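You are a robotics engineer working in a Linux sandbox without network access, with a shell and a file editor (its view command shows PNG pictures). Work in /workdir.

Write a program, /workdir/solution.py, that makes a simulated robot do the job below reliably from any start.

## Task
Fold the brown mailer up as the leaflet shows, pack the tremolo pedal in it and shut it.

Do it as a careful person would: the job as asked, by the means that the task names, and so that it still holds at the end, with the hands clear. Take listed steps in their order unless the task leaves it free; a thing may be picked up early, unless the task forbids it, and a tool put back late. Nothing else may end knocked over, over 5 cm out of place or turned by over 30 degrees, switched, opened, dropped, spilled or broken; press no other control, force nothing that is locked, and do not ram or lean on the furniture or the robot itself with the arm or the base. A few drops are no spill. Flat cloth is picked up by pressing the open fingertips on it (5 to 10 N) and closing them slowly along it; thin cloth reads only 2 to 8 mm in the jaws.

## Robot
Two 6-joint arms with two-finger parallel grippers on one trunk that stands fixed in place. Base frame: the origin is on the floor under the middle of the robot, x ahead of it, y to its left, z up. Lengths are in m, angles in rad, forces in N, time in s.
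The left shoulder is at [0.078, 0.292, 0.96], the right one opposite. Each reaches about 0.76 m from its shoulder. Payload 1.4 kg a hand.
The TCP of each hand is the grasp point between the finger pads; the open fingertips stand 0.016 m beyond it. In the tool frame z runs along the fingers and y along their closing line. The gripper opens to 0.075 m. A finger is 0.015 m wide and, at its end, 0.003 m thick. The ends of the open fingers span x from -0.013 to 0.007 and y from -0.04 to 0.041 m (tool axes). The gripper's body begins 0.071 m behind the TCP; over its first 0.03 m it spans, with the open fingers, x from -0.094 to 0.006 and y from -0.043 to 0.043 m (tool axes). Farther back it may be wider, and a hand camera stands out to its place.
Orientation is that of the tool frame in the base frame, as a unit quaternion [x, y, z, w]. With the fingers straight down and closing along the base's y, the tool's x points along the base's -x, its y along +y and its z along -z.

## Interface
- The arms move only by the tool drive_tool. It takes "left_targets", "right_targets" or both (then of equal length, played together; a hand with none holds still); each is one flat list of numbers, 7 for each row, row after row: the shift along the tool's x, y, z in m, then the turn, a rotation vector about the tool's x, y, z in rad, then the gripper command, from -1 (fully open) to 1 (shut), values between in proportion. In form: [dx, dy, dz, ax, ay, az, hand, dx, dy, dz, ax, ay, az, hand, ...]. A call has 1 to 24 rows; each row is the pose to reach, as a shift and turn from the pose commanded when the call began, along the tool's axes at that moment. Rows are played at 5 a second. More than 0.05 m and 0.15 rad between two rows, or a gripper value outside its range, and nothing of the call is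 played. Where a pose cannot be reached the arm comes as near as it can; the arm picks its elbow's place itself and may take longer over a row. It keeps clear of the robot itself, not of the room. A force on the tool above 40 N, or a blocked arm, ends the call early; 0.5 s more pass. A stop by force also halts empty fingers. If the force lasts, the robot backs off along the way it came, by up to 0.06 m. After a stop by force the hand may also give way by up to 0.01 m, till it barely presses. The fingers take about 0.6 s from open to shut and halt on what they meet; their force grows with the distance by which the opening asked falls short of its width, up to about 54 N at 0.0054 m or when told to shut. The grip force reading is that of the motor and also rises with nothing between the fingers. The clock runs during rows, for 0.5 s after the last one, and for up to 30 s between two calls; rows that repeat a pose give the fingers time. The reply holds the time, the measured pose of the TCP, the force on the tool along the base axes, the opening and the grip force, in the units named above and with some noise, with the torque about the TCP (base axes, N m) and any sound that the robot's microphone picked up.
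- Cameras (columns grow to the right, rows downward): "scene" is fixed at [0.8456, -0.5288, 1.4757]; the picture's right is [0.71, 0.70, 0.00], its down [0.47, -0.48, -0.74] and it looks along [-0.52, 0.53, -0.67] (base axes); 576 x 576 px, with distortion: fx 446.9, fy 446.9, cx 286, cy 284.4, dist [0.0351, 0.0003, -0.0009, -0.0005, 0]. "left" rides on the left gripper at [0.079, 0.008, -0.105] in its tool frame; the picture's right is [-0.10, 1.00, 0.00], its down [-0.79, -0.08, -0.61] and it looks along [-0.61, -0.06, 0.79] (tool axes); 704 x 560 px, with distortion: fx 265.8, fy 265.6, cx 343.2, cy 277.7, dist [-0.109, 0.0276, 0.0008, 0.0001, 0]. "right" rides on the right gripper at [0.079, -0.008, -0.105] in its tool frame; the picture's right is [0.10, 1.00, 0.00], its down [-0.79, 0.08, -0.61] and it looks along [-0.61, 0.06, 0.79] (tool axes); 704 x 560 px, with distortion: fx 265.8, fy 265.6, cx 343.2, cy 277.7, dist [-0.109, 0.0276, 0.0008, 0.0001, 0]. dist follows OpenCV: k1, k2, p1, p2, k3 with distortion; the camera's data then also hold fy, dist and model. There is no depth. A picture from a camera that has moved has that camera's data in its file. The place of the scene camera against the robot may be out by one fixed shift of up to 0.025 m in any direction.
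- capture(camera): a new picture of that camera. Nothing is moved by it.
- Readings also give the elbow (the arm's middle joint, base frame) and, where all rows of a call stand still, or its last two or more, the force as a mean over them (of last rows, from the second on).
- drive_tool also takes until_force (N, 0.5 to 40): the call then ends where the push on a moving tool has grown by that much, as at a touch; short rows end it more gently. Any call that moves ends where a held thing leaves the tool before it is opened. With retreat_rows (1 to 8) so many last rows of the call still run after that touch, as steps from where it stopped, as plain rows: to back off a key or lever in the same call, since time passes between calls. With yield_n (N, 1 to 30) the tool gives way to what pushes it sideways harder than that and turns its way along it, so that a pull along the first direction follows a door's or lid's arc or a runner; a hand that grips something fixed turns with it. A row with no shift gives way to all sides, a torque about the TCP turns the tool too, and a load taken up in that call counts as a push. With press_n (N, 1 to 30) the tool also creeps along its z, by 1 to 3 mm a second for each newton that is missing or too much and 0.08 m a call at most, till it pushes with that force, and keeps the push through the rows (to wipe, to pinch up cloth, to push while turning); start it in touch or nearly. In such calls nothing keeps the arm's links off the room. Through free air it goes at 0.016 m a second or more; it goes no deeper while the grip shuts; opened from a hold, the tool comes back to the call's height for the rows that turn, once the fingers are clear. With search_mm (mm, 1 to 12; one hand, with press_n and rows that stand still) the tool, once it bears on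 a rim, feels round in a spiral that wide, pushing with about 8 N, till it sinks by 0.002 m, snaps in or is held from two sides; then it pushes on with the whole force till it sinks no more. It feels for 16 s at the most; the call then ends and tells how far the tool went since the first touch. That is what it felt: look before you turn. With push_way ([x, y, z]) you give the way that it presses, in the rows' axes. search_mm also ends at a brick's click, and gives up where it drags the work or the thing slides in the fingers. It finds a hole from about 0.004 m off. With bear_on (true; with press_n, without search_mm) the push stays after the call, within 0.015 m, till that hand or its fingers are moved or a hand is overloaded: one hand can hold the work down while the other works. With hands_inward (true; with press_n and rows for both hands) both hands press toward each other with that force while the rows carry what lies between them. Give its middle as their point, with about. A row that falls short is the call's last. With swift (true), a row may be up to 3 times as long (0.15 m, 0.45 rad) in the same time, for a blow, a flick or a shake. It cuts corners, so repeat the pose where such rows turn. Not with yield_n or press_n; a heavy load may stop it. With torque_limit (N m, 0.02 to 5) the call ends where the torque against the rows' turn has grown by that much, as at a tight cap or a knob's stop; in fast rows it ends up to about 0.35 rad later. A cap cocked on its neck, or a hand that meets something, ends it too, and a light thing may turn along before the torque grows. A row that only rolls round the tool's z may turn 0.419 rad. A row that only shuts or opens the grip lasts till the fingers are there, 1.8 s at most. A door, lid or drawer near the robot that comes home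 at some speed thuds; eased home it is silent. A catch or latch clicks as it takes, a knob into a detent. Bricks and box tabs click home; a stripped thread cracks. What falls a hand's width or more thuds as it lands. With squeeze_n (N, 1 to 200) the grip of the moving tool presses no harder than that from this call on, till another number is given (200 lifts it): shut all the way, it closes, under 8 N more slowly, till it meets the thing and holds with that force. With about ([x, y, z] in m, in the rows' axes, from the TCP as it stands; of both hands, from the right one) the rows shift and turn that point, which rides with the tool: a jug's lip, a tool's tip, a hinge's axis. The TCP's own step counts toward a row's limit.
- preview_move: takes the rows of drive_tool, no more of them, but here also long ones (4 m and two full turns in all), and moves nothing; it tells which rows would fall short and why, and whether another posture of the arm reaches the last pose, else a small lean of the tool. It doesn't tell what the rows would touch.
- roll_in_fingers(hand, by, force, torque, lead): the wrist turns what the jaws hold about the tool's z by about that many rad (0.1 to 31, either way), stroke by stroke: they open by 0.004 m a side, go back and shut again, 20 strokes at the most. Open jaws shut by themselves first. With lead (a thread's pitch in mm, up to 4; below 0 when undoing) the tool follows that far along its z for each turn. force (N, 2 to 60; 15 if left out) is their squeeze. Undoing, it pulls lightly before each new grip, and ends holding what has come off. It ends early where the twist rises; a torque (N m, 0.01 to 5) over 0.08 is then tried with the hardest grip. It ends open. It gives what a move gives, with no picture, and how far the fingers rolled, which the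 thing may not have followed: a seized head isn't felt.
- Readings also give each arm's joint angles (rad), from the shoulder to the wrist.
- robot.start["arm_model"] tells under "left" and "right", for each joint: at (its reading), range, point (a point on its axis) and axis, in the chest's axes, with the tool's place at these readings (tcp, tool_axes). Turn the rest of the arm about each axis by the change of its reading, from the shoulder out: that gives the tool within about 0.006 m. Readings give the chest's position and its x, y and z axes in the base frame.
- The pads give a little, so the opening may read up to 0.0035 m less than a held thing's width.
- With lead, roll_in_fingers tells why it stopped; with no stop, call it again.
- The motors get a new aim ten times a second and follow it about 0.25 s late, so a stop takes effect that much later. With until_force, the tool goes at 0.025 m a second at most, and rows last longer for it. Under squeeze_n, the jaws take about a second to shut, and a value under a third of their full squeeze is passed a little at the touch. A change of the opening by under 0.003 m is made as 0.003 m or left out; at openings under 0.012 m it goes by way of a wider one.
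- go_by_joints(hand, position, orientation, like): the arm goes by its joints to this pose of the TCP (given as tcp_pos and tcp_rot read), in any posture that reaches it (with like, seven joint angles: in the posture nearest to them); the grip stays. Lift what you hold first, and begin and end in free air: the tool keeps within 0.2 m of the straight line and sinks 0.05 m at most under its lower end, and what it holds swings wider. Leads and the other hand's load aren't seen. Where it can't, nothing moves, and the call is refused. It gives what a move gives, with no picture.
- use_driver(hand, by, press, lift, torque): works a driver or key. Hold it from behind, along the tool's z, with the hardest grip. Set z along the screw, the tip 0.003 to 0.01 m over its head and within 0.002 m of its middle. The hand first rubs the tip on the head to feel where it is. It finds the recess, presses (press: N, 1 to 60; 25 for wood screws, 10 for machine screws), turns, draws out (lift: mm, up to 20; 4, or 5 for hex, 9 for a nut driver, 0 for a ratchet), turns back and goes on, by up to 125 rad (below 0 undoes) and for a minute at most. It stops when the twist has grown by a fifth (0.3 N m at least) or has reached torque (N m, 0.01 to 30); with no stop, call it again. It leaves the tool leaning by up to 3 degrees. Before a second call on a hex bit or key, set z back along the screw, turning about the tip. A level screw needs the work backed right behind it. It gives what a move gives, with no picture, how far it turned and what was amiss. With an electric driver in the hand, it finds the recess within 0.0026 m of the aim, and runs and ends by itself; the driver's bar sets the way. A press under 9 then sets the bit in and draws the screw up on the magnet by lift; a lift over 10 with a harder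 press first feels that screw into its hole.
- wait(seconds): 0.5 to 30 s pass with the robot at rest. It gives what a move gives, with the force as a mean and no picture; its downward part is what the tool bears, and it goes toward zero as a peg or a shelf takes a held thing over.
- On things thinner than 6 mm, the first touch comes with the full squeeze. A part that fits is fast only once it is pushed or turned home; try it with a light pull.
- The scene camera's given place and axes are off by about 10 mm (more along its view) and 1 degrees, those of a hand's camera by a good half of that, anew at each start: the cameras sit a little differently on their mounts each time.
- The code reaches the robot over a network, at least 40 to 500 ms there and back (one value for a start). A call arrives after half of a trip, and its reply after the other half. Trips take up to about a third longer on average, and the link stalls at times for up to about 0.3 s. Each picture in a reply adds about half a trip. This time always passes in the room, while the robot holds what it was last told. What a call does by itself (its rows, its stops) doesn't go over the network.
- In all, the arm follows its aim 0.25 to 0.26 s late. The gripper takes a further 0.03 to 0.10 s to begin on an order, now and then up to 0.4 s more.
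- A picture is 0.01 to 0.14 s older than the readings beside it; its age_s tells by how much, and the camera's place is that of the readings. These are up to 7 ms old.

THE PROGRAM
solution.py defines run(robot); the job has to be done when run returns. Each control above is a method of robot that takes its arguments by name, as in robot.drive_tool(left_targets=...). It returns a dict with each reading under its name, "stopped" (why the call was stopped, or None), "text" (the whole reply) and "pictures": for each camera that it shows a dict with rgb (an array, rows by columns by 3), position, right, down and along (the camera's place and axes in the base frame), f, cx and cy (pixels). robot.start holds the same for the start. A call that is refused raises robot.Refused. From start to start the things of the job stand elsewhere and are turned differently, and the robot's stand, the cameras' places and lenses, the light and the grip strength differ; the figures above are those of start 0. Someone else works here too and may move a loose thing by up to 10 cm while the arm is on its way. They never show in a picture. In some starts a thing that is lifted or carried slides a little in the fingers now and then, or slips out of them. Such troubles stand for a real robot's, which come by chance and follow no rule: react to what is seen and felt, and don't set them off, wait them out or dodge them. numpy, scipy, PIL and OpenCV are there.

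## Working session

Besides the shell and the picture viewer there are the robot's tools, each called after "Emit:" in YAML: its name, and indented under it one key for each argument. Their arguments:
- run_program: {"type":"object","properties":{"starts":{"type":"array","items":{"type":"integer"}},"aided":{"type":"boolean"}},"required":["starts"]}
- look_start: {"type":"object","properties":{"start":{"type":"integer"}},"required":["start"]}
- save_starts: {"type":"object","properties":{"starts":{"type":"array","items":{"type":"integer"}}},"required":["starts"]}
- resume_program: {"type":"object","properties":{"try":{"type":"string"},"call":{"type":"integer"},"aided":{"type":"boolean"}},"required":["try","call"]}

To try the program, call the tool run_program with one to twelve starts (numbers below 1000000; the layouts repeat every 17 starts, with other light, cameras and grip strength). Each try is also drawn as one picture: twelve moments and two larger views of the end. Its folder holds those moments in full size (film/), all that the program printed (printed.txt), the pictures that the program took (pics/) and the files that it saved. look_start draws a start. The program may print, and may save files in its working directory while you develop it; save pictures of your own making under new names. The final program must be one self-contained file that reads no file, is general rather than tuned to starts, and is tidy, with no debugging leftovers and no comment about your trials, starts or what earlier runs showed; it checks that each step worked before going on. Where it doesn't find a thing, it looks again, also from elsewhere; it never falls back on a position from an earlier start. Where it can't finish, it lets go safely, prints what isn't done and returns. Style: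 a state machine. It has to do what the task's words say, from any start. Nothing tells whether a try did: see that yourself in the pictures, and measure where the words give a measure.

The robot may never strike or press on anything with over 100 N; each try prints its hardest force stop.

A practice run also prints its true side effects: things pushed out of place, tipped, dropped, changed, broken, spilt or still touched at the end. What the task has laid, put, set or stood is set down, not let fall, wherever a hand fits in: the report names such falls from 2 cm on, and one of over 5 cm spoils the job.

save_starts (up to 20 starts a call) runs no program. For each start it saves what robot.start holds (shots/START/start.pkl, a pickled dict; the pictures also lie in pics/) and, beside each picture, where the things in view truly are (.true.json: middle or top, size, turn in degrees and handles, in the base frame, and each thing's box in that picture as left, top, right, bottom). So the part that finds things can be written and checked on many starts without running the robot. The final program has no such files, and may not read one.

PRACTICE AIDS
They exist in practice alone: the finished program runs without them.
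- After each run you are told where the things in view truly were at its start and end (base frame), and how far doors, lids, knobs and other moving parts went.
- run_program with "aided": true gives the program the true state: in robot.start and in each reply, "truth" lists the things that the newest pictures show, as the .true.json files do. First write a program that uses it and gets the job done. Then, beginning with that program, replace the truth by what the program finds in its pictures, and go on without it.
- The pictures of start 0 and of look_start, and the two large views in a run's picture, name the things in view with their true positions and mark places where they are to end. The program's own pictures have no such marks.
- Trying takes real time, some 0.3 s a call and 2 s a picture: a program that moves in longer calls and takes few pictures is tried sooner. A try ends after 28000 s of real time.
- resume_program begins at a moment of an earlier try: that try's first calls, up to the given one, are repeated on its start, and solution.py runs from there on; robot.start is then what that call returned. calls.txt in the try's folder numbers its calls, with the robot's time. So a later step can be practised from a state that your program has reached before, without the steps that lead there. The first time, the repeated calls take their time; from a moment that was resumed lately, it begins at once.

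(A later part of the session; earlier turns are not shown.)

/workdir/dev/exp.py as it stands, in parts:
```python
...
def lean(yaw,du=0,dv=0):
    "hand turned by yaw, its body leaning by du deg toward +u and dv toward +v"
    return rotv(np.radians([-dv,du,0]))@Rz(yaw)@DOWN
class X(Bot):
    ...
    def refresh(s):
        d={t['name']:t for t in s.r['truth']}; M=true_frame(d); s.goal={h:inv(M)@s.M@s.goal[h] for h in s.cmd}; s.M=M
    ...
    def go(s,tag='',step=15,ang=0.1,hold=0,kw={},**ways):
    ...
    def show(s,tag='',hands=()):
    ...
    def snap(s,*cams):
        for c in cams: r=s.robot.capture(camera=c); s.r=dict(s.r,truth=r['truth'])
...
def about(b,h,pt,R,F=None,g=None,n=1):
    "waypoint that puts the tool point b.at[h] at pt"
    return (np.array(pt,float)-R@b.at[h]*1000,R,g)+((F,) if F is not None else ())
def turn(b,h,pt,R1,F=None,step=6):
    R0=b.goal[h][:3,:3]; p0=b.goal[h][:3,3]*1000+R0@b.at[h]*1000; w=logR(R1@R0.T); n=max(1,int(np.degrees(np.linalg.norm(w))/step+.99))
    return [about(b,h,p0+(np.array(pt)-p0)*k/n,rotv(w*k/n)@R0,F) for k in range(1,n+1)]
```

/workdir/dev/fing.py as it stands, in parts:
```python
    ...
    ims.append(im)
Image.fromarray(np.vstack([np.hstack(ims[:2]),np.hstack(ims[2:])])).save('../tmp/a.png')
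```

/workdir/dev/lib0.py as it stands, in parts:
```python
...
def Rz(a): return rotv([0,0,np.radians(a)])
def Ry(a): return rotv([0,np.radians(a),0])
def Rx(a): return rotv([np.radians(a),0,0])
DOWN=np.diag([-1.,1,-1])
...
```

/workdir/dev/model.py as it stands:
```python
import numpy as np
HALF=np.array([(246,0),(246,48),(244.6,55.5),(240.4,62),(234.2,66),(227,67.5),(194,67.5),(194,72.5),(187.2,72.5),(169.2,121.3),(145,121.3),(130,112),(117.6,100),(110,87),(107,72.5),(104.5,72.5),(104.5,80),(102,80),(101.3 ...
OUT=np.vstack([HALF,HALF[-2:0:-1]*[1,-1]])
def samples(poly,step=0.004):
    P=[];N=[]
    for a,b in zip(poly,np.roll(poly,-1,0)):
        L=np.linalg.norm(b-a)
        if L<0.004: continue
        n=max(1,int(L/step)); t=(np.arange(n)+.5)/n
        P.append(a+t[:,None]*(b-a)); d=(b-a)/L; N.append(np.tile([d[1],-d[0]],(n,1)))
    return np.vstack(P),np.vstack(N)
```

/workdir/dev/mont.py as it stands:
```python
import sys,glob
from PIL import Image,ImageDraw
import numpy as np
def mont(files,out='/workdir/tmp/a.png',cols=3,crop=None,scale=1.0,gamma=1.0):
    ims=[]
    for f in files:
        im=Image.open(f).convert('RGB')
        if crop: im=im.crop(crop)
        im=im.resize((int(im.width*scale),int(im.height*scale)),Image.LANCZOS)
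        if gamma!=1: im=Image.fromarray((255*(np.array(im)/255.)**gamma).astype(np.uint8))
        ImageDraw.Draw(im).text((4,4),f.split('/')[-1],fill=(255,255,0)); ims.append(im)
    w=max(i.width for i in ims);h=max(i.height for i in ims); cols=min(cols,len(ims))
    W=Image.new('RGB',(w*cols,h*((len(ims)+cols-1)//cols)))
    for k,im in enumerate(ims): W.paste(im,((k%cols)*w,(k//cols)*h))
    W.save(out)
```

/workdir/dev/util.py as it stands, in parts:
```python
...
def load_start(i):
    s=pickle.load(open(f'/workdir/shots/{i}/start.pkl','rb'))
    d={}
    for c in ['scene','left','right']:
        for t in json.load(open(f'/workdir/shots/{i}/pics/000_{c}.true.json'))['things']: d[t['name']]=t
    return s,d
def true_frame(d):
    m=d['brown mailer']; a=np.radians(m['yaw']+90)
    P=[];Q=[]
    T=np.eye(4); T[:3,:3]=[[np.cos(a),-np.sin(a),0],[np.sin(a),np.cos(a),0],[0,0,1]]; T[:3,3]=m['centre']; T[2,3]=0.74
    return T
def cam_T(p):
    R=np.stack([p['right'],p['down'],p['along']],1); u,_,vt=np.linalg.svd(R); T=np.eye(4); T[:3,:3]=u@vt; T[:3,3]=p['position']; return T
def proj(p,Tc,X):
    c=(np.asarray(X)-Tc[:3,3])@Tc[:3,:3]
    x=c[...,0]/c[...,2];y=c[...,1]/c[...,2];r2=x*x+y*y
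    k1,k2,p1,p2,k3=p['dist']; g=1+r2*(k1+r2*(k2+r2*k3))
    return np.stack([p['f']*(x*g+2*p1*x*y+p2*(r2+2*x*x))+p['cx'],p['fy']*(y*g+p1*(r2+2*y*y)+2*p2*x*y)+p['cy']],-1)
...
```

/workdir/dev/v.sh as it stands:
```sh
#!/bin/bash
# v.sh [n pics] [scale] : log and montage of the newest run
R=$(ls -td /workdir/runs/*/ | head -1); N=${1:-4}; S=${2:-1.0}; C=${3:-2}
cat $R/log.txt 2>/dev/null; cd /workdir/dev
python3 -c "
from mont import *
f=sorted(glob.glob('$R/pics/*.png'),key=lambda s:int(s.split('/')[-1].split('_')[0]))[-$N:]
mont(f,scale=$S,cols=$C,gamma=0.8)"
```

```bash
cd /workdir; dev/v.sh 4 0.7 2
```

```text
l box(0 0 0 y0 t0) L[-1.9, -27.4, -0.3] F[0, 2, 20] w0 R[-20.0, -199.2, 78.6] F[1, -1, 0] w60 
app box(0 0 0 y0 t0) R[-20.8, -208.3, 40.8] F[0, 1, 0] w60 
pre box(0 0 0 y0 t0) R[-19.9, -208.0, 6.9] F[-1, -1, 1] w60 
t box(0 0 0 y0 t0) R[-20.1, -207.9, 4.2] F[-1, 0, 0] w60 
t box(0 0 0 y0 t0) R[-20.0, -207.3, 2.1] F[0, 0, 0] w60 
t box(0 0 0 y0 t0) R[-20.0, -207.9, 0.5] F[0, 1, 0] w60 
t box(0 0 0 y0 t0) R[-19.7, -208.2, -1.7] F[0, 1, 0] w60 
t box(0 0 0 y0 t0) R[-19.6, -208.2, -2.7] F[1, 0, 6] w60 
t box(0 0 0 y0 t0) R[-19.6, -208.3, -2.9] F[0, 0, 6] w60 
in box(0 0 0 y0 t0) R[-19.9, -202.2, -2.5] F[-2, -2, 1] w60 
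in box(0 0 0 y0 t0) R[-19.9, -201.4, -2.4] F[1, -2, 4] w60 
up box(0 0 0 y0 t0) R[-19.6, -200.7, 8.3] F[0, -2, -1] w60 ri1 ro3 rt2
spin box(0 0 0 y0 t0) R[-19.3, -200.4, 9.9] F[1, -4, -1] w60 ri2 ro4 rt2
lean box(0 0 0 y0 t0) R[-20.1, -200.0, 11.5] F[0, -3, 0] w60 ri2 ro4 rt3
lean box(0 0 0 y0 t0) R[-21.1, -197.1, 13.7] F[1, -2, 1] w60 ri3 ro6 rt4
in box(0 0 0 y0 t0) R[-21.0, -191.4, 10.4] F[0, -1, 0] w60 ri3 ro7 rt4
in box(0 0 0 y0 t0) R[-21.0, -181.8, 10.4] F[0, -1, -2] w60 ri4 ro9 rt5
```

View /workdir/tmp/a.png

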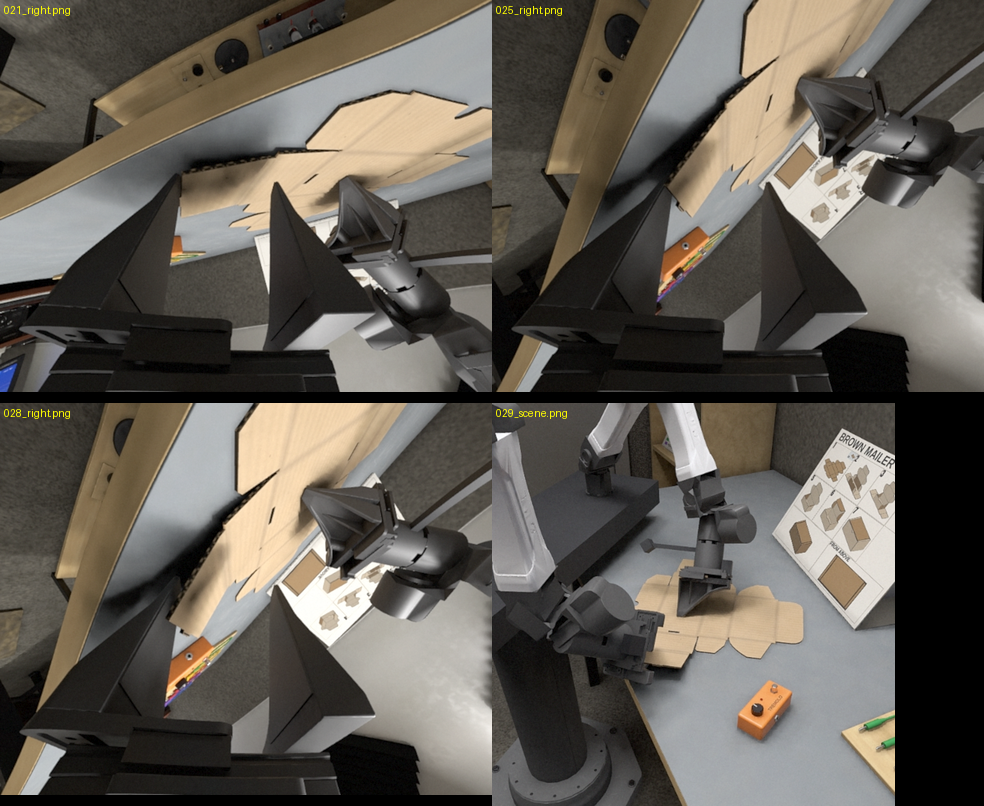

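```bash
cd /workdir; cat > solution.py <<'E'
import sys; sys.path.insert(0,'/workdir/dev')
from exp import *
def run(robot):
    b=X(robot); b.refresh(); h='right'
    O=lambda yaw,lam,beta: Rz(yaw)@Rx(lam)@Ry(-beta)@DOWN
    w=60; g=1-2*w/75; b.at[h]=np.array([0,-w/2000,0]); b.grip[h]=g; b.grip['left']=1
    def P(th,r=85):
        t=np.radians(th); return np.array([0,-83.3-r*np.cos(t),r*np.sin(t)])
    b.go('a',right=turn(b,h,P(12,95),O(0,50,10),[0,0,0]))
    cur=12
    for th in (25,40,60,80,100,115):
        b.go('up%d'%th,right=[about(b,h,P(t),O(0,50,10)) for t in np.linspace(cur,th,4)[1:]],hold=2)
        cur=max(8,th-45)
        if th==100: b.snap('scene')
        b.go('rel',right=[about(b,h,P(t),O(0,50,10)) for t in np.linspace(th,cur,4)[1:]],hold=2)
    for t in (2,10,20): b.r=robot.wait(seconds=t); b.show('wait')
    b.snap('scene')
E
```

```text
(no output)
```

Emit:
resume_program:
  try: "017_start15"
  call: 21
  aided: true

```text
start 15: the program ran to its end; ended at 92 s after 18 calls; force stops 0; side effects: pedal box is still touched; pedal box right inner is still touched; picture: runs/018_start15/film.png
truly, at the start (base frame, m): brown mailer middle [0.38, 0.055, 0.741], turned -80.0 degrees; tremolo pedal middle [0.605, -0.161, 0.756], turned 73.0 degrees; brown mailer inside top [0.384, 0.055, 0.743], turned -80.0 degrees; brown mailer left front ear middle [0.29, 0.141, 0.741], turned to -0.0 degrees (shut 90.0, open 0.0); brown mailer left outer wall middle [0.361, 0.166, 0.741], turned to -0.0 degrees (shut 90.0, open 0.0); brown mailer front wall middle [0.306, 0.042, 0.741], turned to 0.0 degrees (shut 90.0, open 0.0); brown mailer right front ear middle [0.324, -0.056, 0.741], turned to -0.0 degrees (shut 90.0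, open 0.0); brown mailer left wall top middle [0.355, 0.198, 0.741], turned to -0.0 degrees (shut 90.0, open 0.0); brown mailer right inner wall middle [0.41, -0.119, 0.741], turned to -0.0 degrees (shut 90.0, open 0.0); brown mailer right wall top middle [0.404, -0.088, 0.741], turned to -0.0 degrees (shut 90.0, open 0.0); brown mailer right outer wall middle [0.399, -0.056, 0.741], turned to -0.0 degrees (shut 90.0, open 0.0); brown mailer left inner wall middle [0.35, 0.229, 0.741], turned to -0.0 degrees (shut 90.0, open 0.0); brown mailer left back ear middle [0.436, 0.166, 0.741], turned to 0.0 degrees (shut 90.0, open 0.0); brown mailer back wall middle [0.454, 0.068, 0.741], turned to -0.0 degrees (shut 90.0, open 0.0); brown mailer right back ear middle [0.469, -0.031, 0.741], turned to 0.0 degrees (shut 90.0, open 0.0); brown mailer left lid wing middle [0.511, 0.172, 0.741], turned to 0.0 degrees (shut 90.0, open 0.0)
truly, at the end (base frame, m): brown mailer middle [0.38, 0.055, 0.741], turned -80.0 degrees; tremolo pedal middle [0.605, -0.161, 0.756], turned 73.0 degrees; brown mailer inside top [0.384, 0.055, 0.743], turned -80.0 degrees; brown mailer right inner wall middle [0.399, -0.055, 0.83], turned to 1.6 degrees (shut 90.0, open 0.0); brown mailer right wall top middle [0.397, -0.047, 0.8], turned to 2.1 degrees (shut 90.0, open 0.0); brown mailer right outer wall middle [0.395, -0.037, 0.769], turned to 71.3 degrees (shut 90.0, open 0.0); brown mailer back wall middle [0.454, 0.067, 0.741], turned to 0.0 degrees (shut 90.0, open 0.0); brown mailer front wall middle [0.306, 0.042, 0.742], turned to 0.0 degrees (shut 90.0, open 0.0); brown mailer right back ear middle [0.469, -0.031, 0.742], turned to 0.0 degrees (shut 90.0, open 0.0); brown mailer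 right front ear middle [0.324, -0.057, 0.742], turned to 0.0 degrees (shut 90.0, open 0.0); brown mailer left outer wall middle [0.361, 0.165, 0.741], turned to 0.0 degrees (shut 90.0, open 0.0); brown mailer left back ear middle [0.436, 0.166, 0.742], turned to 0.0 degrees (shut 90.0, open 0.0); brown mailer left front ear middle [0.29, 0.141, 0.742], turned to 0.0 degrees (shut 90.0, open 0.0); brown mailer lid middle [0.527, 0.08, 0.742], turned to -0.0 degrees (shut 90.0, open 0.0); brown mailer left wall top middle [0.355, 0.197, 0.742], turned to -0.0 degrees (shut 90.0, open 0.0); brown mailer right lid wing middle [0.542, -0.012, 0.741], turned to 0.0 degrees (shut 90.0, open 0.0)
truly, parts that move: brown mailer left front ear turns from 90 (shut) to 0 (open) degrees: -0 at the start, -0 to -0 on the way, 0 at the end; brown mailer left outer wall turns from 90 (shut) to 0 (open) degrees: -0 at the start, -0 to -0 on the way, 0 at the end; brown mailer front wall turns from 90 (shut) to 0 (open) degrees: 0 at the start, 0 to 0 on the way, 0 at the end; brown mailer right front ear turns from 90 (shut) to 0 (open) degrees: -0 at the start, -0 to -0 on the way, 0 at the end; brown mailer left wall top turns from 90 (shut) to 0 (open) degrees: -0 at the start, -0 to -0 on the way, -0 at the end; brown mailer right inner wall turns from 90 (shut) to 0 (open) degrees: -0 at the start, -0 to 7.9 on the way, 1.6 at the end; brown mailer right wall top turns from 90 (shut) to 0 (open) degrees: -0 at the start, -0 to 8.9 on the way, 2.1 at the end; brown mailer right outer wall turns from 90 (shut) to 0 (open) degrees: -0 at the start, -0 to 113 on the way, 71.3 at the end
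```

```bash
cd /workdir; dev/v.sh 2 0.8 2
```

```text
a box(0 0 0 y0 t0) R[-1.6, -176.4, 20.0] F[-2, -1, 0] w60 ri6 ro12 rt7
up25 box(0 0 0 y0 t0) R[-1.6, -158.9, 35.8] F[2, -1, -1] w60 ri8 ro21 rt9
rel box(0 0 0 y0 t0) R[-2.1, -165.7, 13.7] F[0, -1, -1] w60 ri5 ro14 rt6
up40 box(0 0 0 y0 t0) R[-1.8, -147.8, 53.0] F[0, -1, -2] w60 ri5 ro36 rt7
rel box(0 0 0 y0 t0) R[-2.5, -165.1, 13.2] F[0, 0, 0] w60 ri2 ro18 rt2
up60 box(0 0 0 y0 t0) R[-2.1, -126.1, 72.7] F[0, -2, -2] w60 ri4 ro57 rt4
rel box(0 0 0 y0 t0) R[-1.7, -164.0, 23.3] F[0, 0, 1] w60 ri1 ro26 rt1
up80 box(0 0 0 y0 t0) R[-3.0, -98.4, 84.0] F[0, -1, 0] w60 ri2 ro78 rt3
rel box(0 0 0 y0 t0) R[-0.5, -152.4, 52.0] F[-1, 0, 1] w60 ri1 ro38 rt1
up100 box(0 0 0 y0 t0) R[-3.4, -68.2, 87.3] F[-2, 0, 0] w60 ri2 ro98 rt3
rel box(0 0 0 y0 t0) R[0.4, -130.5, 71.9] F[0, 0, 1] w60 ri2 ro57 rt2
up115 box(0 0 0 y0 t0) R[-3.9, -46.9, 80.7] F[-1, -1, 0] w60 ri2 ro113 rt3
rel box(0 0 0 y0 t0) R[0.0, -110.5, 82.3] F[0, 0, 0] w60 ri2 ro72 rt2
wait box(0 0 0 y0 t0) ri2 ro72 rt2
wait box(0 0 0 y0 t0) ri2 ro71 rt2
wait box(0 0 0 y0 t0) ri2 ro71 rt2
```

View /workdir/tmp/a.png

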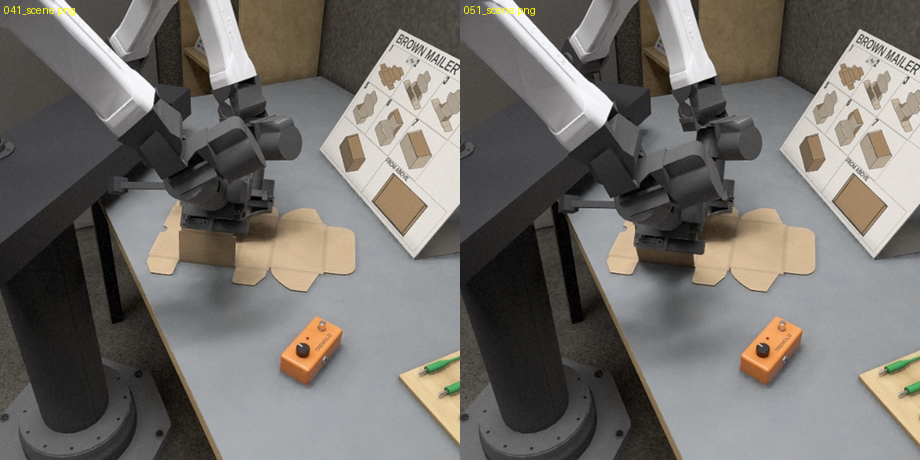

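```bash
cd /workdir; cat > solution.py <<'E'
import sys; sys.path.insert(0,'/workdir/dev')
from exp import *
def run(robot):
    b=X(robot); b.refresh(); h='right'
    O=lambda yaw,lam,beta: Rz(yaw)@Rx(lam)@Ry(-beta)@DOWN
    w=60; g=1-2*w/75; b.at[h]=np.array([0,-w/2000,0]); b.grip[h]=g; b.grip['left']=1
    def P(th,r=52):
        t=np.radians(th); return np.array([0,-83.3-r*np.cos(t),r*np.sin(t)])
    b.go('l',left=[([0,-30,20],),([0,70,20],),([0,70,3],),([0,70,3],None,None,[0,0,-10])])
    b.go('a',right=[about(b,h,P(45,85),O(0,50,10)),about(b,h,[0,-200,60],O(0,50,10)),about(b,h,[0,-200,60],O(0,50,10),g=1)])
    b.at[h]=np.zeros(3)
    b.go('a',right=[about(b,h,P(50),O(0,50,10))])
    cur=50
    for th in (110,125,140,155):
        b.go('up%d'%th,right=[about(b,h,P(t),O(0,50,10)) for t in np.linspace(cur,th,6)[1:]],hold=2)
        cur=50
        if th==155: b.snap('left')
        b.go('rel',right=[about(b,h,P(t),O(0,50,10)) for t in np.linspace(th,cur,6)[1:]],hold=2)
    for t in (2,10,20): b.r=robot.wait(seconds=t); b.show('wait')
    b.snap('scene')
E
```

```text
(no output)
```

Emit:
resume_program:
  try: "018_start15"
  call: 14
  aided: true

```text
start 15: the program ran to its end; ended at 86 s after 16 calls; force stops 0; side effects: pedal box is still touched; picture: runs/019_start15/film.png
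truly, at the start (base frame, m): brown mailer middle [0.38, 0.055, 0.741], turned -80.0 degrees; tremolo pedal middle [0.605, -0.161, 0.756], turned 73.0 degrees; brown mailer inside top [0.384, 0.055, 0.743], turned -80.0 degrees; brown mailer left front ear middle [0.29, 0.141, 0.741], turned to -0.0 degrees (shut 90.0, open 0.0); brown mailer left outer wall middle [0.361, 0.166, 0.741], turned to -0.0 degrees (shut 90.0, open 0.0); brown mailer front wall middle [0.306, 0.042, 0.741], turned to 0.0 degrees (shut 90.0, open 0.0); brown mailer right front ear middle [0.324, -0.056, 0.741], turned to -0.0 degrees (shut 90.0, open 0.0); brown mailer left wall top middle [0.355, 0.198, 0.741], turned to -0.0 degrees (shut 90.0, open 0.0); brown mailer right inner wall middle [0.41, -0.119, 0.741], turned to -0.0 degrees (shut 90.0, open 0.0); brown mailer right wall top middle [0.404, -0.088, 0.741], turned to -0.0 degrees (shut 90.0, open 0.0); brown mailer right outer wall middle [0.399, -0.056, 0.741], turned to -0.0 degrees (shut 90.0, open 0.0); brown mailer left inner wall middle [0.35, 0.229, 0.741], turned to -0.0 degrees (shut 90.0, open 0.0); brown mailer left back ear middle [0.436, 0.166, 0.741], turned to 0.0 degrees (shut 90.0, open 0.0); brown mailer back wall middle [0.454, 0.068, 0.741], turned to -0.0 degrees (shut 90.0, open 0.0); brown mailer right back ear middle [0.469, -0.031, 0.741], turned to 0.0 degrees (shut 90.0, open 0.0); brown mailer left lid wing middle [0.511, 0.172, 0.741], turned to 0.0 degrees (shut 90.0, open 0.0)
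truly, at the end (base frame, m): brown mailer middle [0.371, 0.083, 0.741], turned -83.0 degrees; tremolo pedal middle [0.605, -0.161, 0.756], turned 73.0 degrees; brown mailer inside top [0.375, 0.083, 0.743], turned -83.0 degrees; brown mailer left outer wall middle [0.357, 0.194, 0.742], turned to 0.2 degrees (shut 90.0, open 0.0); brown mailer right wall top middle [0.39, -0.061, 0.742], turned to 0.0 degrees (shut 90.0, open 0.0); brown mailer right inner wall middle [0.394, -0.092, 0.742], turned to 0.0 degrees (shut 90.0, open 0.0); brown mailer right outer wall middle [0.385, -0.029, 0.742], turned to 0.0 degrees (shut 90.0, open 0.0); brown mailer left wall top middle [0.352, 0.226, 0.742], turned to 0.0 degrees (shut 90.0, open 0.0); brown mailer left front ear middle [0.285, 0.172, 0.742], turned to 0.0 degrees (shut 90.0, open 0.0); brown mailer left back ear middle [0.432, 0.191, 0.742], turned to 0.1 degrees (shut 90.0, open 0.0); brown mailer right back ear middle [0.457, -0.007, 0.742], turned to 0.0 degrees (shut 90.0, open 0.0); brown mailer front wall middle [0.296, 0.073, 0.742], turned to 0.2 degrees (shut 90.0, open 0.0); brown mailer left inner wall middle [0.348, 0.257, 0.742], turned to 0.0 degrees (shut 90.0, open 0.0); brown mailer back wall middle [0.446, 0.092, 0.741], turned to 0.0 degrees (shut 90.0, open 0.0); brown mailer right front ear middle [0.31, -0.026, 0.742], turned to 0.0 degrees (shut 90.0, open 0.0); brown mailer left lid wing middle [0.507, 0.194, 0.742], turned to 0.0 degrees (shut 90.0, open 0.0)
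truly, parts that move: brown mailer left front ear turns from 90 (shut) to 0 (open) degrees: -0 at the start, -0 to -0 on the way, 0 at the end; brown mailer left outer wall turns from 90 (shut) to 0 (open) degrees: -0 at the start, -0 to 0.2 on the way, 0.2 at the end; brown mailer front wall turns from 90 (shut) to 0 (open) degrees: 0 at the start, 0 to 0.2 on the way, 0.2 at the end; brown mailer right front ear turns from 90 (shut) to 0 (open) degrees: -0 at the start, -0 to -0 on the way, 0 at the end; brown mailer left wall top turns from 90 (shut) to 0 (open) degrees: -0 at the start, -0 to -0 on the way, 0 at the end; brown mailer right inner wall turns from 90 (shut) to 0 (open) degrees: -0 at the start, -0 to -0 on the way, 0 at the end; brown mailer right wall top turns from 90 (shut) to 0 (open) degrees: -0 at the start, -0 to -0 on the way, 0 at the end; brown mailer right outer wall turns from 90 (shut) to 0 (open) degrees: -0 at the start, -0 to -0 on the way, 0 at the end
```

```bash
cd /workdir; dev/v.sh 2 0.8 2; tail -5 runs/018_start15/calls.txt | cut -c1-200
```

```text
l box(-4 31 0 y-3 t0) L[-9.8, 97.5, -1.7] F[2, 8, 30] w0 
a box(-4 31 0 y-3 t0) R[3.0, -196.6, 58.3] F[1, 0, 1] w0 
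a box(-4 30 0 y-3 t0) R[2.0, -112.4, 40.4] F[1, 0, 1] w0 
up110 box(-4 30 0 y-3 t0) R[0.4, -61.3, 50.9] F[-1, 1, 0] w0 
rel box(-4 30 0 y-3 t0) R[3.5, -113.7, 40.0] F[-1, 0, 0] w0 
up125 box(-4 30 0 y-3 t0) R[1.5, -49.3, 45.2] F[-1, -1, -1] w0 
rel box(-4 30 0 y-3 t0) R[2.9, -114.0, 41.0] F[-2, 0, 0] w0 
up140 box(-4 30 0 y-3 t0) R[0.4, -38.9, 35.6] F[0, 0, 1] w0 
rel box(-4 30 0 y-3 t0) R[2.9, -112.1, 40.1] F[0, 0, 0] w0 
up155 box(-4 30 0 y-3 t0) R[0.8, -32.6, 24.2] F[-2, 0, 0] w0 
rel box(-4 30 0 y-3 t0) R[2.9, -112.2, 39.8] F[0, 0, 0] w0 
wait box(-4 30 0 y-3 t0) 
wait box(-4 29 0 y-3 t0) 
wait box(-4 29 0 y-3 t0) 
35 58.5 s drive_tool
36 61.1 s wait
37 71.6 s wait
38 92.2 s wait
39 92.3 s capture
```

```bash
cd /workdir; sed -i 's/b.go(.l.,left=.*/b.go("l",left=[([0,-30,30],)]); b.jumpto("left",[0,70,20],b.goal["left"][:3,:3]); b.go("l",left=[([0,70,3],),([0,70,3],None,None,[0,0,-10])])/' solution.py; grep -n '"l"' solution.py
```

```text
9:    b.go("l",left=[([0,-30,30],)]); b.jumpto("left",[0,70,20],b.goal["left"][:3,:3]); b.go("l",left=[([0,70,3],),([0,70,3],None,None,[0,0,-10])])
```

Emit:
resume_program:
  try: "018_start15"
  call: 35
  aided: true

```text
start 15: the program ran to its end; ended at 123 s after 18 calls; force stops 0; side effects: pedal box is still touched; picture: runs/020_start15/film.png
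truly, at the start (base frame, m): brown mailer middle [0.38, 0.055, 0.741], turned -80.0 degrees; tremolo pedal middle [0.605, -0.161, 0.756], turned 73.0 degrees; brown mailer inside top [0.384, 0.055, 0.743], turned -80.0 degrees; brown mailer left front ear middle [0.29, 0.141, 0.741], turned to -0.0 degrees (shut 90.0, open 0.0); brown mailer left outer wall middle [0.361, 0.166, 0.741], turned to -0.0 degrees (shut 90.0, open 0.0); brown mailer front wall middle [0.306, 0.042, 0.741], turned to 0.0 degrees (shut 90.0, open 0.0); brown mailer right front ear middle [0.324, -0.056, 0.741], turned to -0.0 degrees (shut 90.0, open 0.0); brown mailer left wall top middle [0.355, 0.198, 0.741], turned to -0.0 degrees (shut 90.0, open 0.0); brown mailer right inner wall middle [0.41, -0.119, 0.741], turned to -0.0 degrees (shut 90.0, open 0.0); brown mailer right wall top middle [0.404, -0.088, 0.741], turned to -0.0 degrees (shut 90.0, open 0.0); brown mailer right outer wall middle [0.399, -0.056, 0.741], turned to -0.0 degrees (shut 90.0, open 0.0); brown mailer left inner wall middle [0.35, 0.229, 0.741], turned to -0.0 degrees (shut 90.0, open 0.0); brown mailer left back ear middle [0.436, 0.166, 0.741], turned to 0.0 degrees (shut 90.0, open 0.0); brown mailer back wall middle [0.454, 0.068, 0.741], turned to -0.0 degrees (shut 90.0, open 0.0); brown mailer right back ear middle [0.469, -0.031, 0.741], turned to 0.0 degrees (shut 90.0, open 0.0); brown mailer left lid wing middle [0.511, 0.172, 0.741], turned to 0.0 degrees (shut 90.0, open 0.0)
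truly, at the end (base frame, m): brown mailer middle [0.375, 0.066, 0.741], turned -81.0 degrees; tremolo pedal middle [0.605, -0.161, 0.756], turned 73.0 degrees; brown mailer inside top [0.379, 0.066, 0.743], turned -81.0 degrees; brown mailer right wall top middle [0.39, -0.034, 0.8], turned to 1.1 degrees (shut 90.0, open 0.0); brown mailer left outer wall middle [0.359, 0.177, 0.741], turned to 0.0 degrees (shut 90.0, open 0.0); brown mailer right inner wall middle [0.392, -0.042, 0.831], turned to 1.1 degrees (shut 90.0, open 0.0); brown mailer right outer wall middle [0.389, -0.025, 0.769], turned to 73.2 degrees (shut 90.0, open 0.0); brown mailer left wall top middle [0.354, 0.209, 0.742], turned to 0.0 degrees (shut 90.0, open 0.0); brown mailer left back ear middle [0.434, 0.176, 0.742], turned to 0.1 degrees (shut 90.0, open 0.0); brown mailer left front ear middle [0.287, 0.154, 0.742], turned to 0.0 degrees (shut 90.0, open 0.0); brown mailer right back ear middle [0.463, -0.022, 0.742], turned to 0.0 degrees (shut 90.0, open 0.0); brown mailer right front ear middle [0.317, -0.044, 0.742], turned to 0.0 degrees (shut 90.0, open 0.0); brown mailer back wall middle [0.45, 0.077, 0.741], turned to 0.0 degrees (shut 90.0, open 0.0); brown mailer front wall middle [0.301, 0.055, 0.742], turned to 0.0 degrees (shut 90.0, open 0.0); brown mailer left inner wall middle [0.349, 0.24, 0.742], turned to 0.0 degrees (shut 90.0, open 0.0); brown mailer left lid wing middle [0.509, 0.18, 0.742], turned to 0.0 degrees (shut 90.0, open 0.0)
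truly, parts that move: brown mailer left front ear turns from 90 (shut) to 0 (open) degrees: -0 at the start, -0 to -0 on the way, 0 at the end; brown mailer left outer wall turns from 90 (shut) to 0 (open) degrees: -0 at the start, -0 to -0 on the way, 0 at the end; brown mailer front wall turns from 90 (shut) to 0 (open) degrees: 0 at the start, 0 to 0.1 on the way, 0 at the end; brown mailer right front ear turns from 90 (shut) to 0 (open) degrees: -0 at the start, -0 to -0 on the way, 0 at the end; brown mailer left wall top turns from 90 (shut) to 0 (open) degrees: -0 at the start, -0 to -0 on the way, 0 at the end; brown mailer right inner wall turns from 90 (shut) to 0 (open) degrees: -0 at the start, -0 to 7.9 on the way, 1.1 at the end; brown mailer right wall top turns from 90 (shut) to 0 (open) degrees: -0 at the start, -0 to 8.9 on the way, 1.1 at the end; brown mailer right outer wall turns from 90 (shut) to 0 (open) degrees: -0 at the start, -0 to 141 on the way, 73.2 at the end
```

```bash
cd /workdir; dev/v.sh 2 0.8 2
```

```text
l box(-2 11 0 y-1 t0) L[-4.7, -9.4, 4.3] F[0, 0, 0] w0 ri2 ro65 rt2
l box(-3 12 0 y-1 t0) L[0.2, 72.0, 1.7] F[1, 1, 10] w0 ri2 ro64 rt2
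a box(-3 12 0 y-1 t0) R[-2.2, -201.0, 59.5] F[0, 1, -1] w0 ri1 ro56 rt1
a box(-3 12 0 y-1 t0) R[-3.9, -116.9, 41.4] F[0, 0, 0] w0 ri1 ro56 rt1
up110 box(-3 12 0 y-1 t0) R[-4.3, -66.9, 50.1] F[0, -1, 0] w0 ri1 ro96 rt1
rel box(-3 12 0 y-1 t0) R[-1.8, -116.2, 39.8] F[-1, 0, 0] w0 ri1 ro56 rt1
up125 box(-3 12 0 y-1 t0) R[-4.4, -55.0, 43.0] F[-2, -1, 0] w0 ri1 ro112 rt1
rel box(-3 12 0 y-1 t0) R[-0.6, -116.6, 39.5] F[-1, 0, 1] w0 ri1 ro58 rt1
up140 box(-3 12 0 y-1 t0) R[-3.7, -43.7, 35.1] F[-1, -1, 2] w0 ri1 ro129 rt1
rel box(-3 12 0 y-1 t0) R[-0.9, -116.8, 39.3] F[-1, 0, 1] w0 ri1 ro65 rt1
up155 box(-3 12 0 y-1 t0) R[-3.9, -36.2, 28.1] F[-3, -6, 7] w0 ri1 ro141 rt1
rel box(-3 12 0 y-1 t0) R[-1.1, -117.2, 39.7] F[0, 0, 0] w0 ri1 ro73 rt1
wait box(-3 12 0 y-1 t0) ri1 ro73 rt1
wait box(-3 12 0 y-1 t0) ri1 ro73 rt1
wait box(-3 12 0 y-1 t0) ri1 ro73 rt1
```

View /workdir/tmp/a.png

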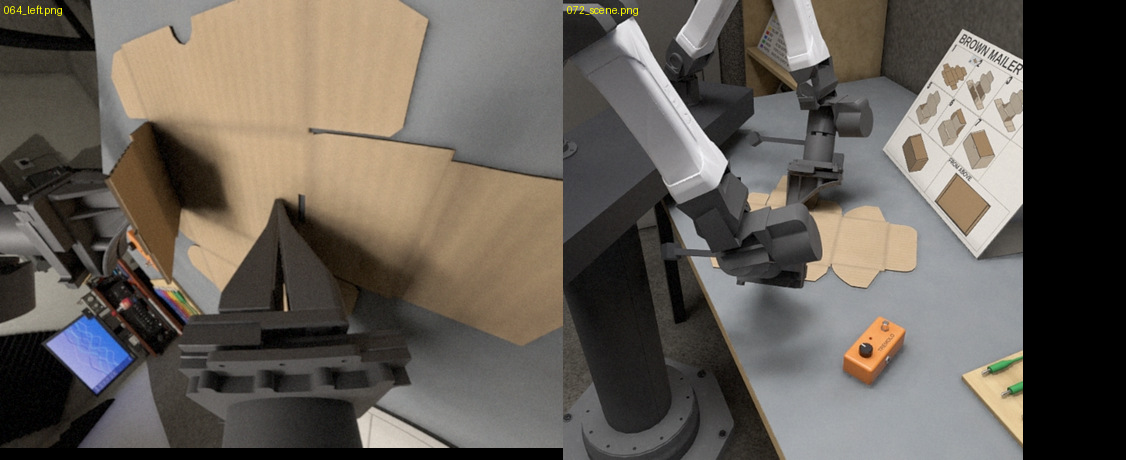

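```bash
cd /workdir/dev; cat > top.py <<'E'
from util import *
from model import OUT
ims=[]
for i in range(17):
    s,d=load_start(i); p=s['pictures']['scene']; Tc=cam_T(p); res=0.003
    x=np.arange(0.95,0.1,-res); y=np.arange(0.6,-0.4,-res); X,Y=np.meshgrid(x,y,indexing='ij')
    px=proj(p,Tc,np.stack([X,Y,X*0+0.74],-1)).astype(np.float32)
    im=cv2.remap(p['rgb'],px[...,0],px[...,1],cv2.INTER_LINEAR).copy()
    f=lambda P:np.stack([(0.6-P[:,1])/res,(0.95-P[:,0])/res],1).astype(np.int32)
    T=true_frame(d); P=OUT@T[:2,:2].T+T[:2,3]; cv2.polylines(im,[f(P)],True,(255,0,0))
    a=np.radians(10); P=OUT@np.array([[np.cos(a),np.sin(a)],[-np.sin(a),np.cos(a)]])+[0.38,0.07]; cv2.polylines(im,[f(P)],True,(0,255,255))
    cv2.putText(im,'%d u=%d'%(i,(d['brown mailer']['yaw']+90+180)%360-180),(5,15),0,0.5,(255,255,0)); ims.append(im)
    print(i,d['brown mailer']['centre'][:2],round((d['brown mailer']['yaw']+90+180)%360-180),d['tremolo pedal']['centre'][:2],d['tremolo pedal']['yaw'])
ims+= [ims[0]*0]*3
Image.fromarray(np.vstack([np.hstack(ims[k:k+5]) for k in range(0,20,5)])).save('../tmp/a.png')
E
python3 top.py
```

```text
0 [0.336, 0.086] 15 [0.665, -0.064] 35.0
1 [0.377, 0.016] 35 [0.612, -0.065] 121.0
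2 [0.364, 0.123] -32 [0.457, -0.13] 81.0
3 [0.25, 0.147] 57 [0.524, -0.054] -23.0
4 [0.359, -0.012] 50 [0.608, -0.187] 25.0
5 [0.411, 0.191] -24 [0.455, -0.17] 24.0
6 [0.429, 0.17] 23 [0.464, -0.172] 69.0
7 [0.315, 0.035] 34 [0.574, -0.06] -6.0
8 [0.331, 0.025] 28 [0.61, -0.123] 150.0
9 [0.331, 0.143] 50 [0.581, -0.036] -118.0
10 [0.306, 0.101] 74 [0.53, -0.048] 173.0
11 [0.332, 0.119] 32 [0.581, -0.078] -48.0
12 [0.301, 0.073] 81 [0.565, -0.128] 162.0
13 [0.337, 0.14] 28 [0.589, -0.044] -123.0
14 [0.355, 0.024] 58 [0.632, -0.157] 57.0
15 [0.38, 0.055] 10 [0.605, -0.161] 73.0
16 [0.276, 0.076] 62 [0.587, -0.072] -152.0
```

View /workdir/tmp/a.png

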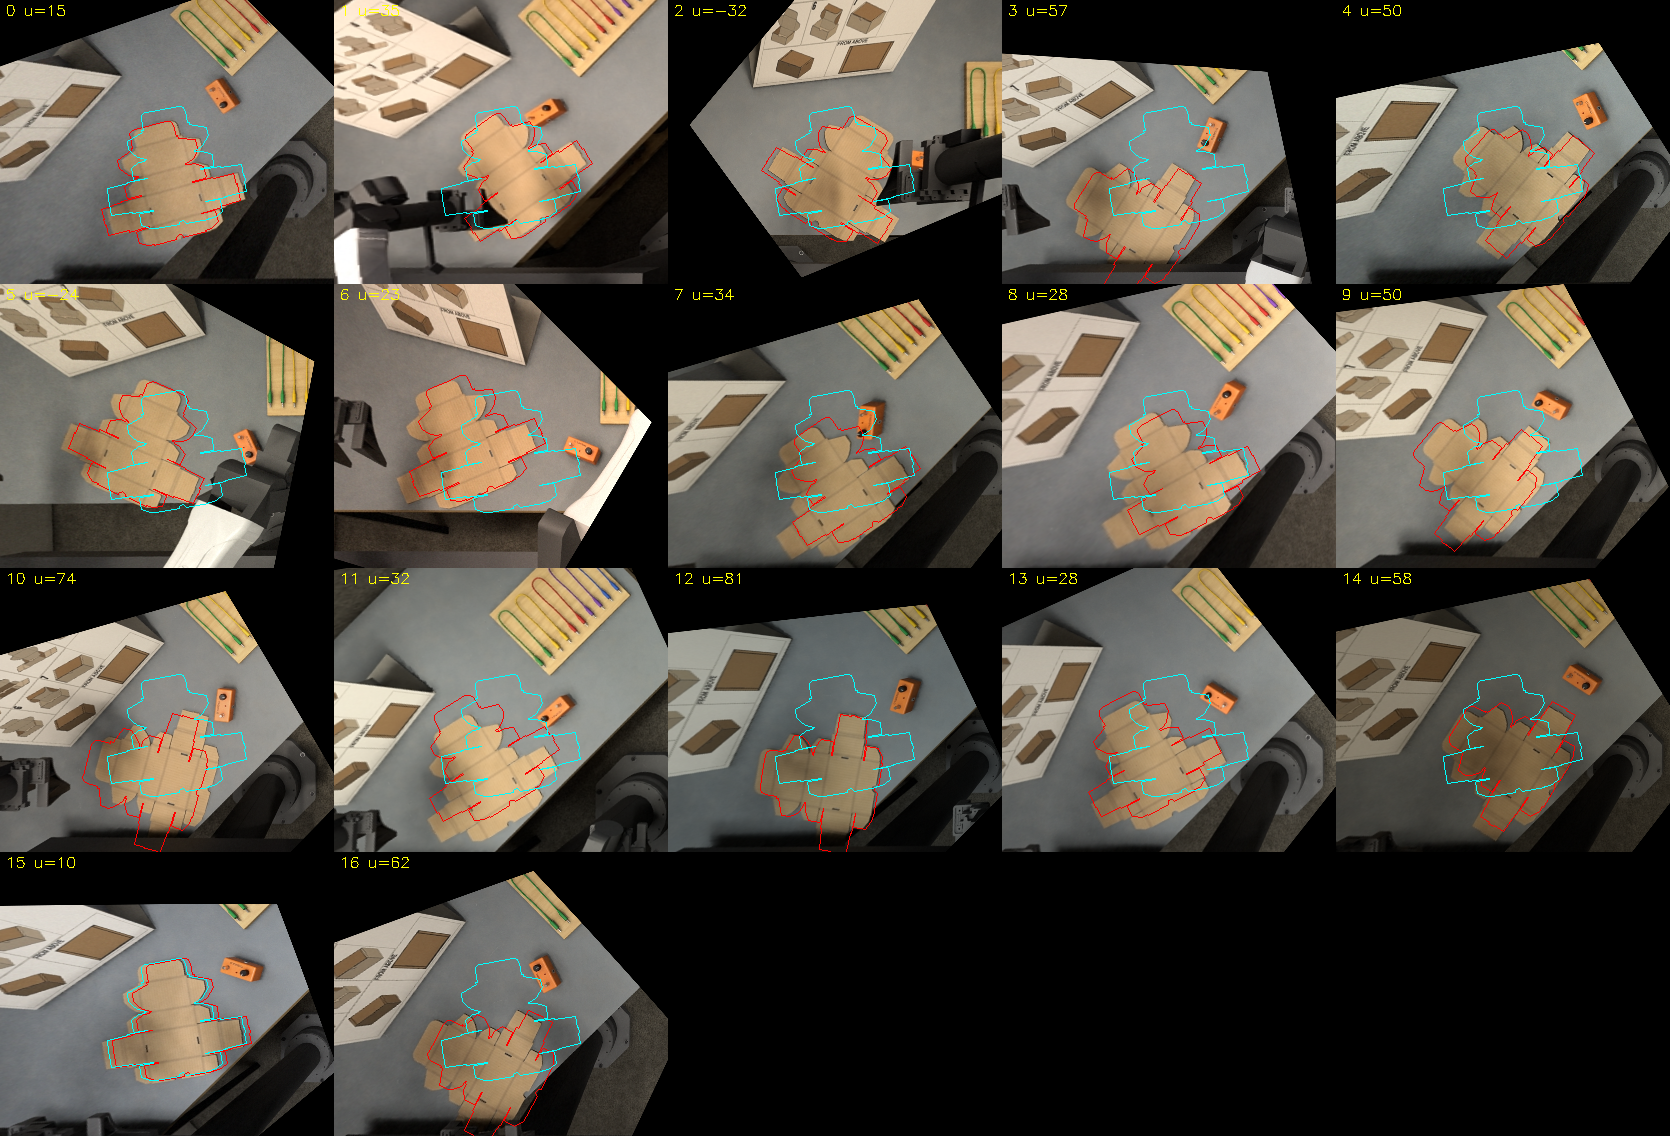

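```bash
cd /workdir; cat > solution.py <<'E'
import sys; sys.path.insert(0,'/workdir/dev')
from exp import *
def run(robot):
    b=X(robot); b.refresh(); h='left'
    b.go('r',right=[([-20,-250,150],lean(0,0,-10),-0.6)])
    for name,R,g,F in (('flat open',lean(0),-0.8,5),('flat open',lean(0),-0.8,12),('lean +x',lean(0,-25,0),-0.8,8),('lean -x',lean(0,20,0),-0.8,8),('pad',lean(0,0,30),-0.8,8),('shut',lean(0,0,30),1,8)):
        b.refresh(); z=3+(17 if name=='pad' else 2 if 'lean' in name else 0)
        print(name,F,file=b.f)
        b.go('dn',left=[([0,0,z+20],R,g,[0,0,0]),([0,0,z],),([0,0,z],None,None,[0,0,-F])],hold=2)
        b.go('u',left=[([-30,0,z],None,None,[-F*.5,0,-F])],hold=2,step=8)
        b.go('v',left=[([-30,30,z],None,None,[0,F*.5,-F])],hold=2,step=8)
        b.go('back',left=[([0,0,z],None,None,[F*.35,-F*.35,-F])],hold=2,step=8)
        b.go('turn',left=[([0,0,z],Rz(20)@R,None,[0,0,-F])],hold=2,step=8)
        b.go('turn',left=[([0,0,z],R,None,[0,0,-F])],hold=2,step=8)
        b.go('up',left=[([0,0,z+20],R,None,[0,0,0])],hold=1)
E
```

```text
(no output)
```

Emit:
resume_program:
  try: "008_start15"
  call: 4
  aided: true

```text
start 15: the program ran to its end; ended at 92 s after 43 calls; force stops 2, the hardest at 42 N; side effects: none; picture: runs/021_start15/film.png
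truly, at the start (base frame, m): brown mailer middle [0.38, 0.055, 0.741], turned -80.0 degrees; tremolo pedal middle [0.605, -0.161, 0.756], turned 73.0 degrees; brown mailer inside top [0.384, 0.055, 0.743], turned -80.0 degrees; brown mailer left front ear middle [0.29, 0.141, 0.741], turned to -0.0 degrees (shut 90.0, open 0.0); brown mailer left outer wall middle [0.361, 0.166, 0.741], turned to -0.0 degrees (shut 90.0, open 0.0); brown mailer front wall middle [0.306, 0.042, 0.741], turned to 0.0 degrees (shut 90.0, open 0.0); brown mailer right front ear middle [0.324, -0.056, 0.741], turned to -0.0 degrees (shut 90.0, open 0.0); brown mailer left wall top middle [0.355, 0.198, 0.741], turned to -0.0 degrees (shut 90.0, open 0.0); brown mailer right inner wall middle [0.41, -0.119, 0.741], turned to -0.0 degrees (shut 90.0, open 0.0); brown mailer right wall top middle [0.404, -0.088, 0.741], turned to -0.0 degrees (shut 90.0, open 0.0); brown mailer right outer wall middle [0.399, -0.056, 0.741], turned to -0.0 degrees (shut 90.0, open 0.0); brown mailer left inner wall middle [0.35, 0.229, 0.741], turned to -0.0 degrees (shut 90.0, open 0.0); brown mailer left back ear middle [0.436, 0.166, 0.741], turned to 0.0 degrees (shut 90.0, open 0.0); brown mailer back wall middle [0.454, 0.068, 0.741], turned to -0.0 degrees (shut 90.0, open 0.0); brown mailer right back ear middle [0.469, -0.031, 0.741], turned to 0.0 degrees (shut 90.0, open 0.0); brown mailer left lid wing middle [0.511, 0.172, 0.741], turned to 0.0 degrees (shut 90.0, open 0.0)
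truly, at the end (base frame, m): brown mailer middle [0.304, 0.075, 0.742], turned -80.0 degrees; tremolo pedal middle [0.605, -0.161, 0.756], turned 73.0 degrees; brown mailer inside top [0.308, 0.075, 0.743], turned -80.0 degrees; brown mailer front wall middle [0.231, 0.061, 0.742], turned to 0.4 degrees (shut 90.0, open 0.0); brown mailer back wall middle [0.379, 0.088, 0.742], turned to 0.0 degrees (shut 90.0, open 0.0); brown mailer left outer wall middle [0.284, 0.185, 0.742], turned to 0.1 degrees (shut 90.0, open 0.0); brown mailer left front ear middle [0.214, 0.159, 0.742], turned to 0.1 degrees (shut 90.0, open 0.0); brown mailer left back ear middle [0.359, 0.186, 0.742], turned to 0.4 degrees (shut 90.0, open 0.0); brown mailer left wall top middle [0.278, 0.217, 0.742], turned to -0.0 degrees (shut 90.0, open 0.0); brown mailer right outer wall middle [0.325, -0.036, 0.742], turned to 0.0 degrees (shut 90.0, open 0.0); brown mailer right front ear middle [0.25, -0.037, 0.742], turned to 0.5 degrees (shut 90.0, open 0.0); brown mailer right back ear middle [0.395, -0.01, 0.742], turned to 0.6 degrees (shut 90.0, open 0.0); brown mailer left inner wall middle [0.272, 0.248, 0.742], turned to 0.0 degrees (shut 90.0, open 0.0); brown mailer lid middle [0.451, 0.102, 0.742], turned to -0.0 degrees (shut 90.0, open 0.0); brown mailer right wall top middle [0.331, -0.068, 0.742], turned to -0.0 degrees (shut 90.0, open 0.0); brown mailer left lid wing middle [0.434, 0.193, 0.742], turned to 0.2 degrees (shut 90.0, open 0.0)
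truly, parts that move: brown mailer left front ear turns from 90 (shut) to 0 (open) degrees: -0 at the start, -0 to 0.1 on the way, 0.1 at the end; brown mailer left outer wall turns from 90 (shut) to 0 (open) degrees: -0 at the start, -0 to 0.8 on the way, 0.1 at the end; brown mailer front wall turns from 90 (shut) to 0 (open) degrees: 0 at the start, 0 to 0.4 on the way, 0.4 at the end; brown mailer right front ear turns from 90 (shut) to 0 (open) degrees: -0 at the start, -0 to 0.5 on the way, 0.5 at the end; brown mailer left wall top turns from 90 (shut) to 0 (open) degrees: -0 at the start, -0 to -0 on the way, -0 at the end; brown mailer right inner wall turns from 90 (shut) to 0 (open) degrees: -0 at the start, -0 to -0 on the way, -0 at the end; brown mailer right wall top turns from 90 (shut) to 0 (open) degrees: -0 at the start, -0.1 to -0 on the way, -0 at the end; brown mailer right outer wall turns from 90 (shut) to 0 (open) degrees: -0 at the start, -0 to 0.4 on the way, 0 at the end
STOP stopped in row 6 (left hand): the force on the tool passed its limit at 42 N (the readings are from after the stop); the commanded pose is now the measured one
STOP stopped in row 5 (left hand): the force on the tool passed its limit at 40 N (the readings are from after the stop); the commanded pose is now the measured one
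```

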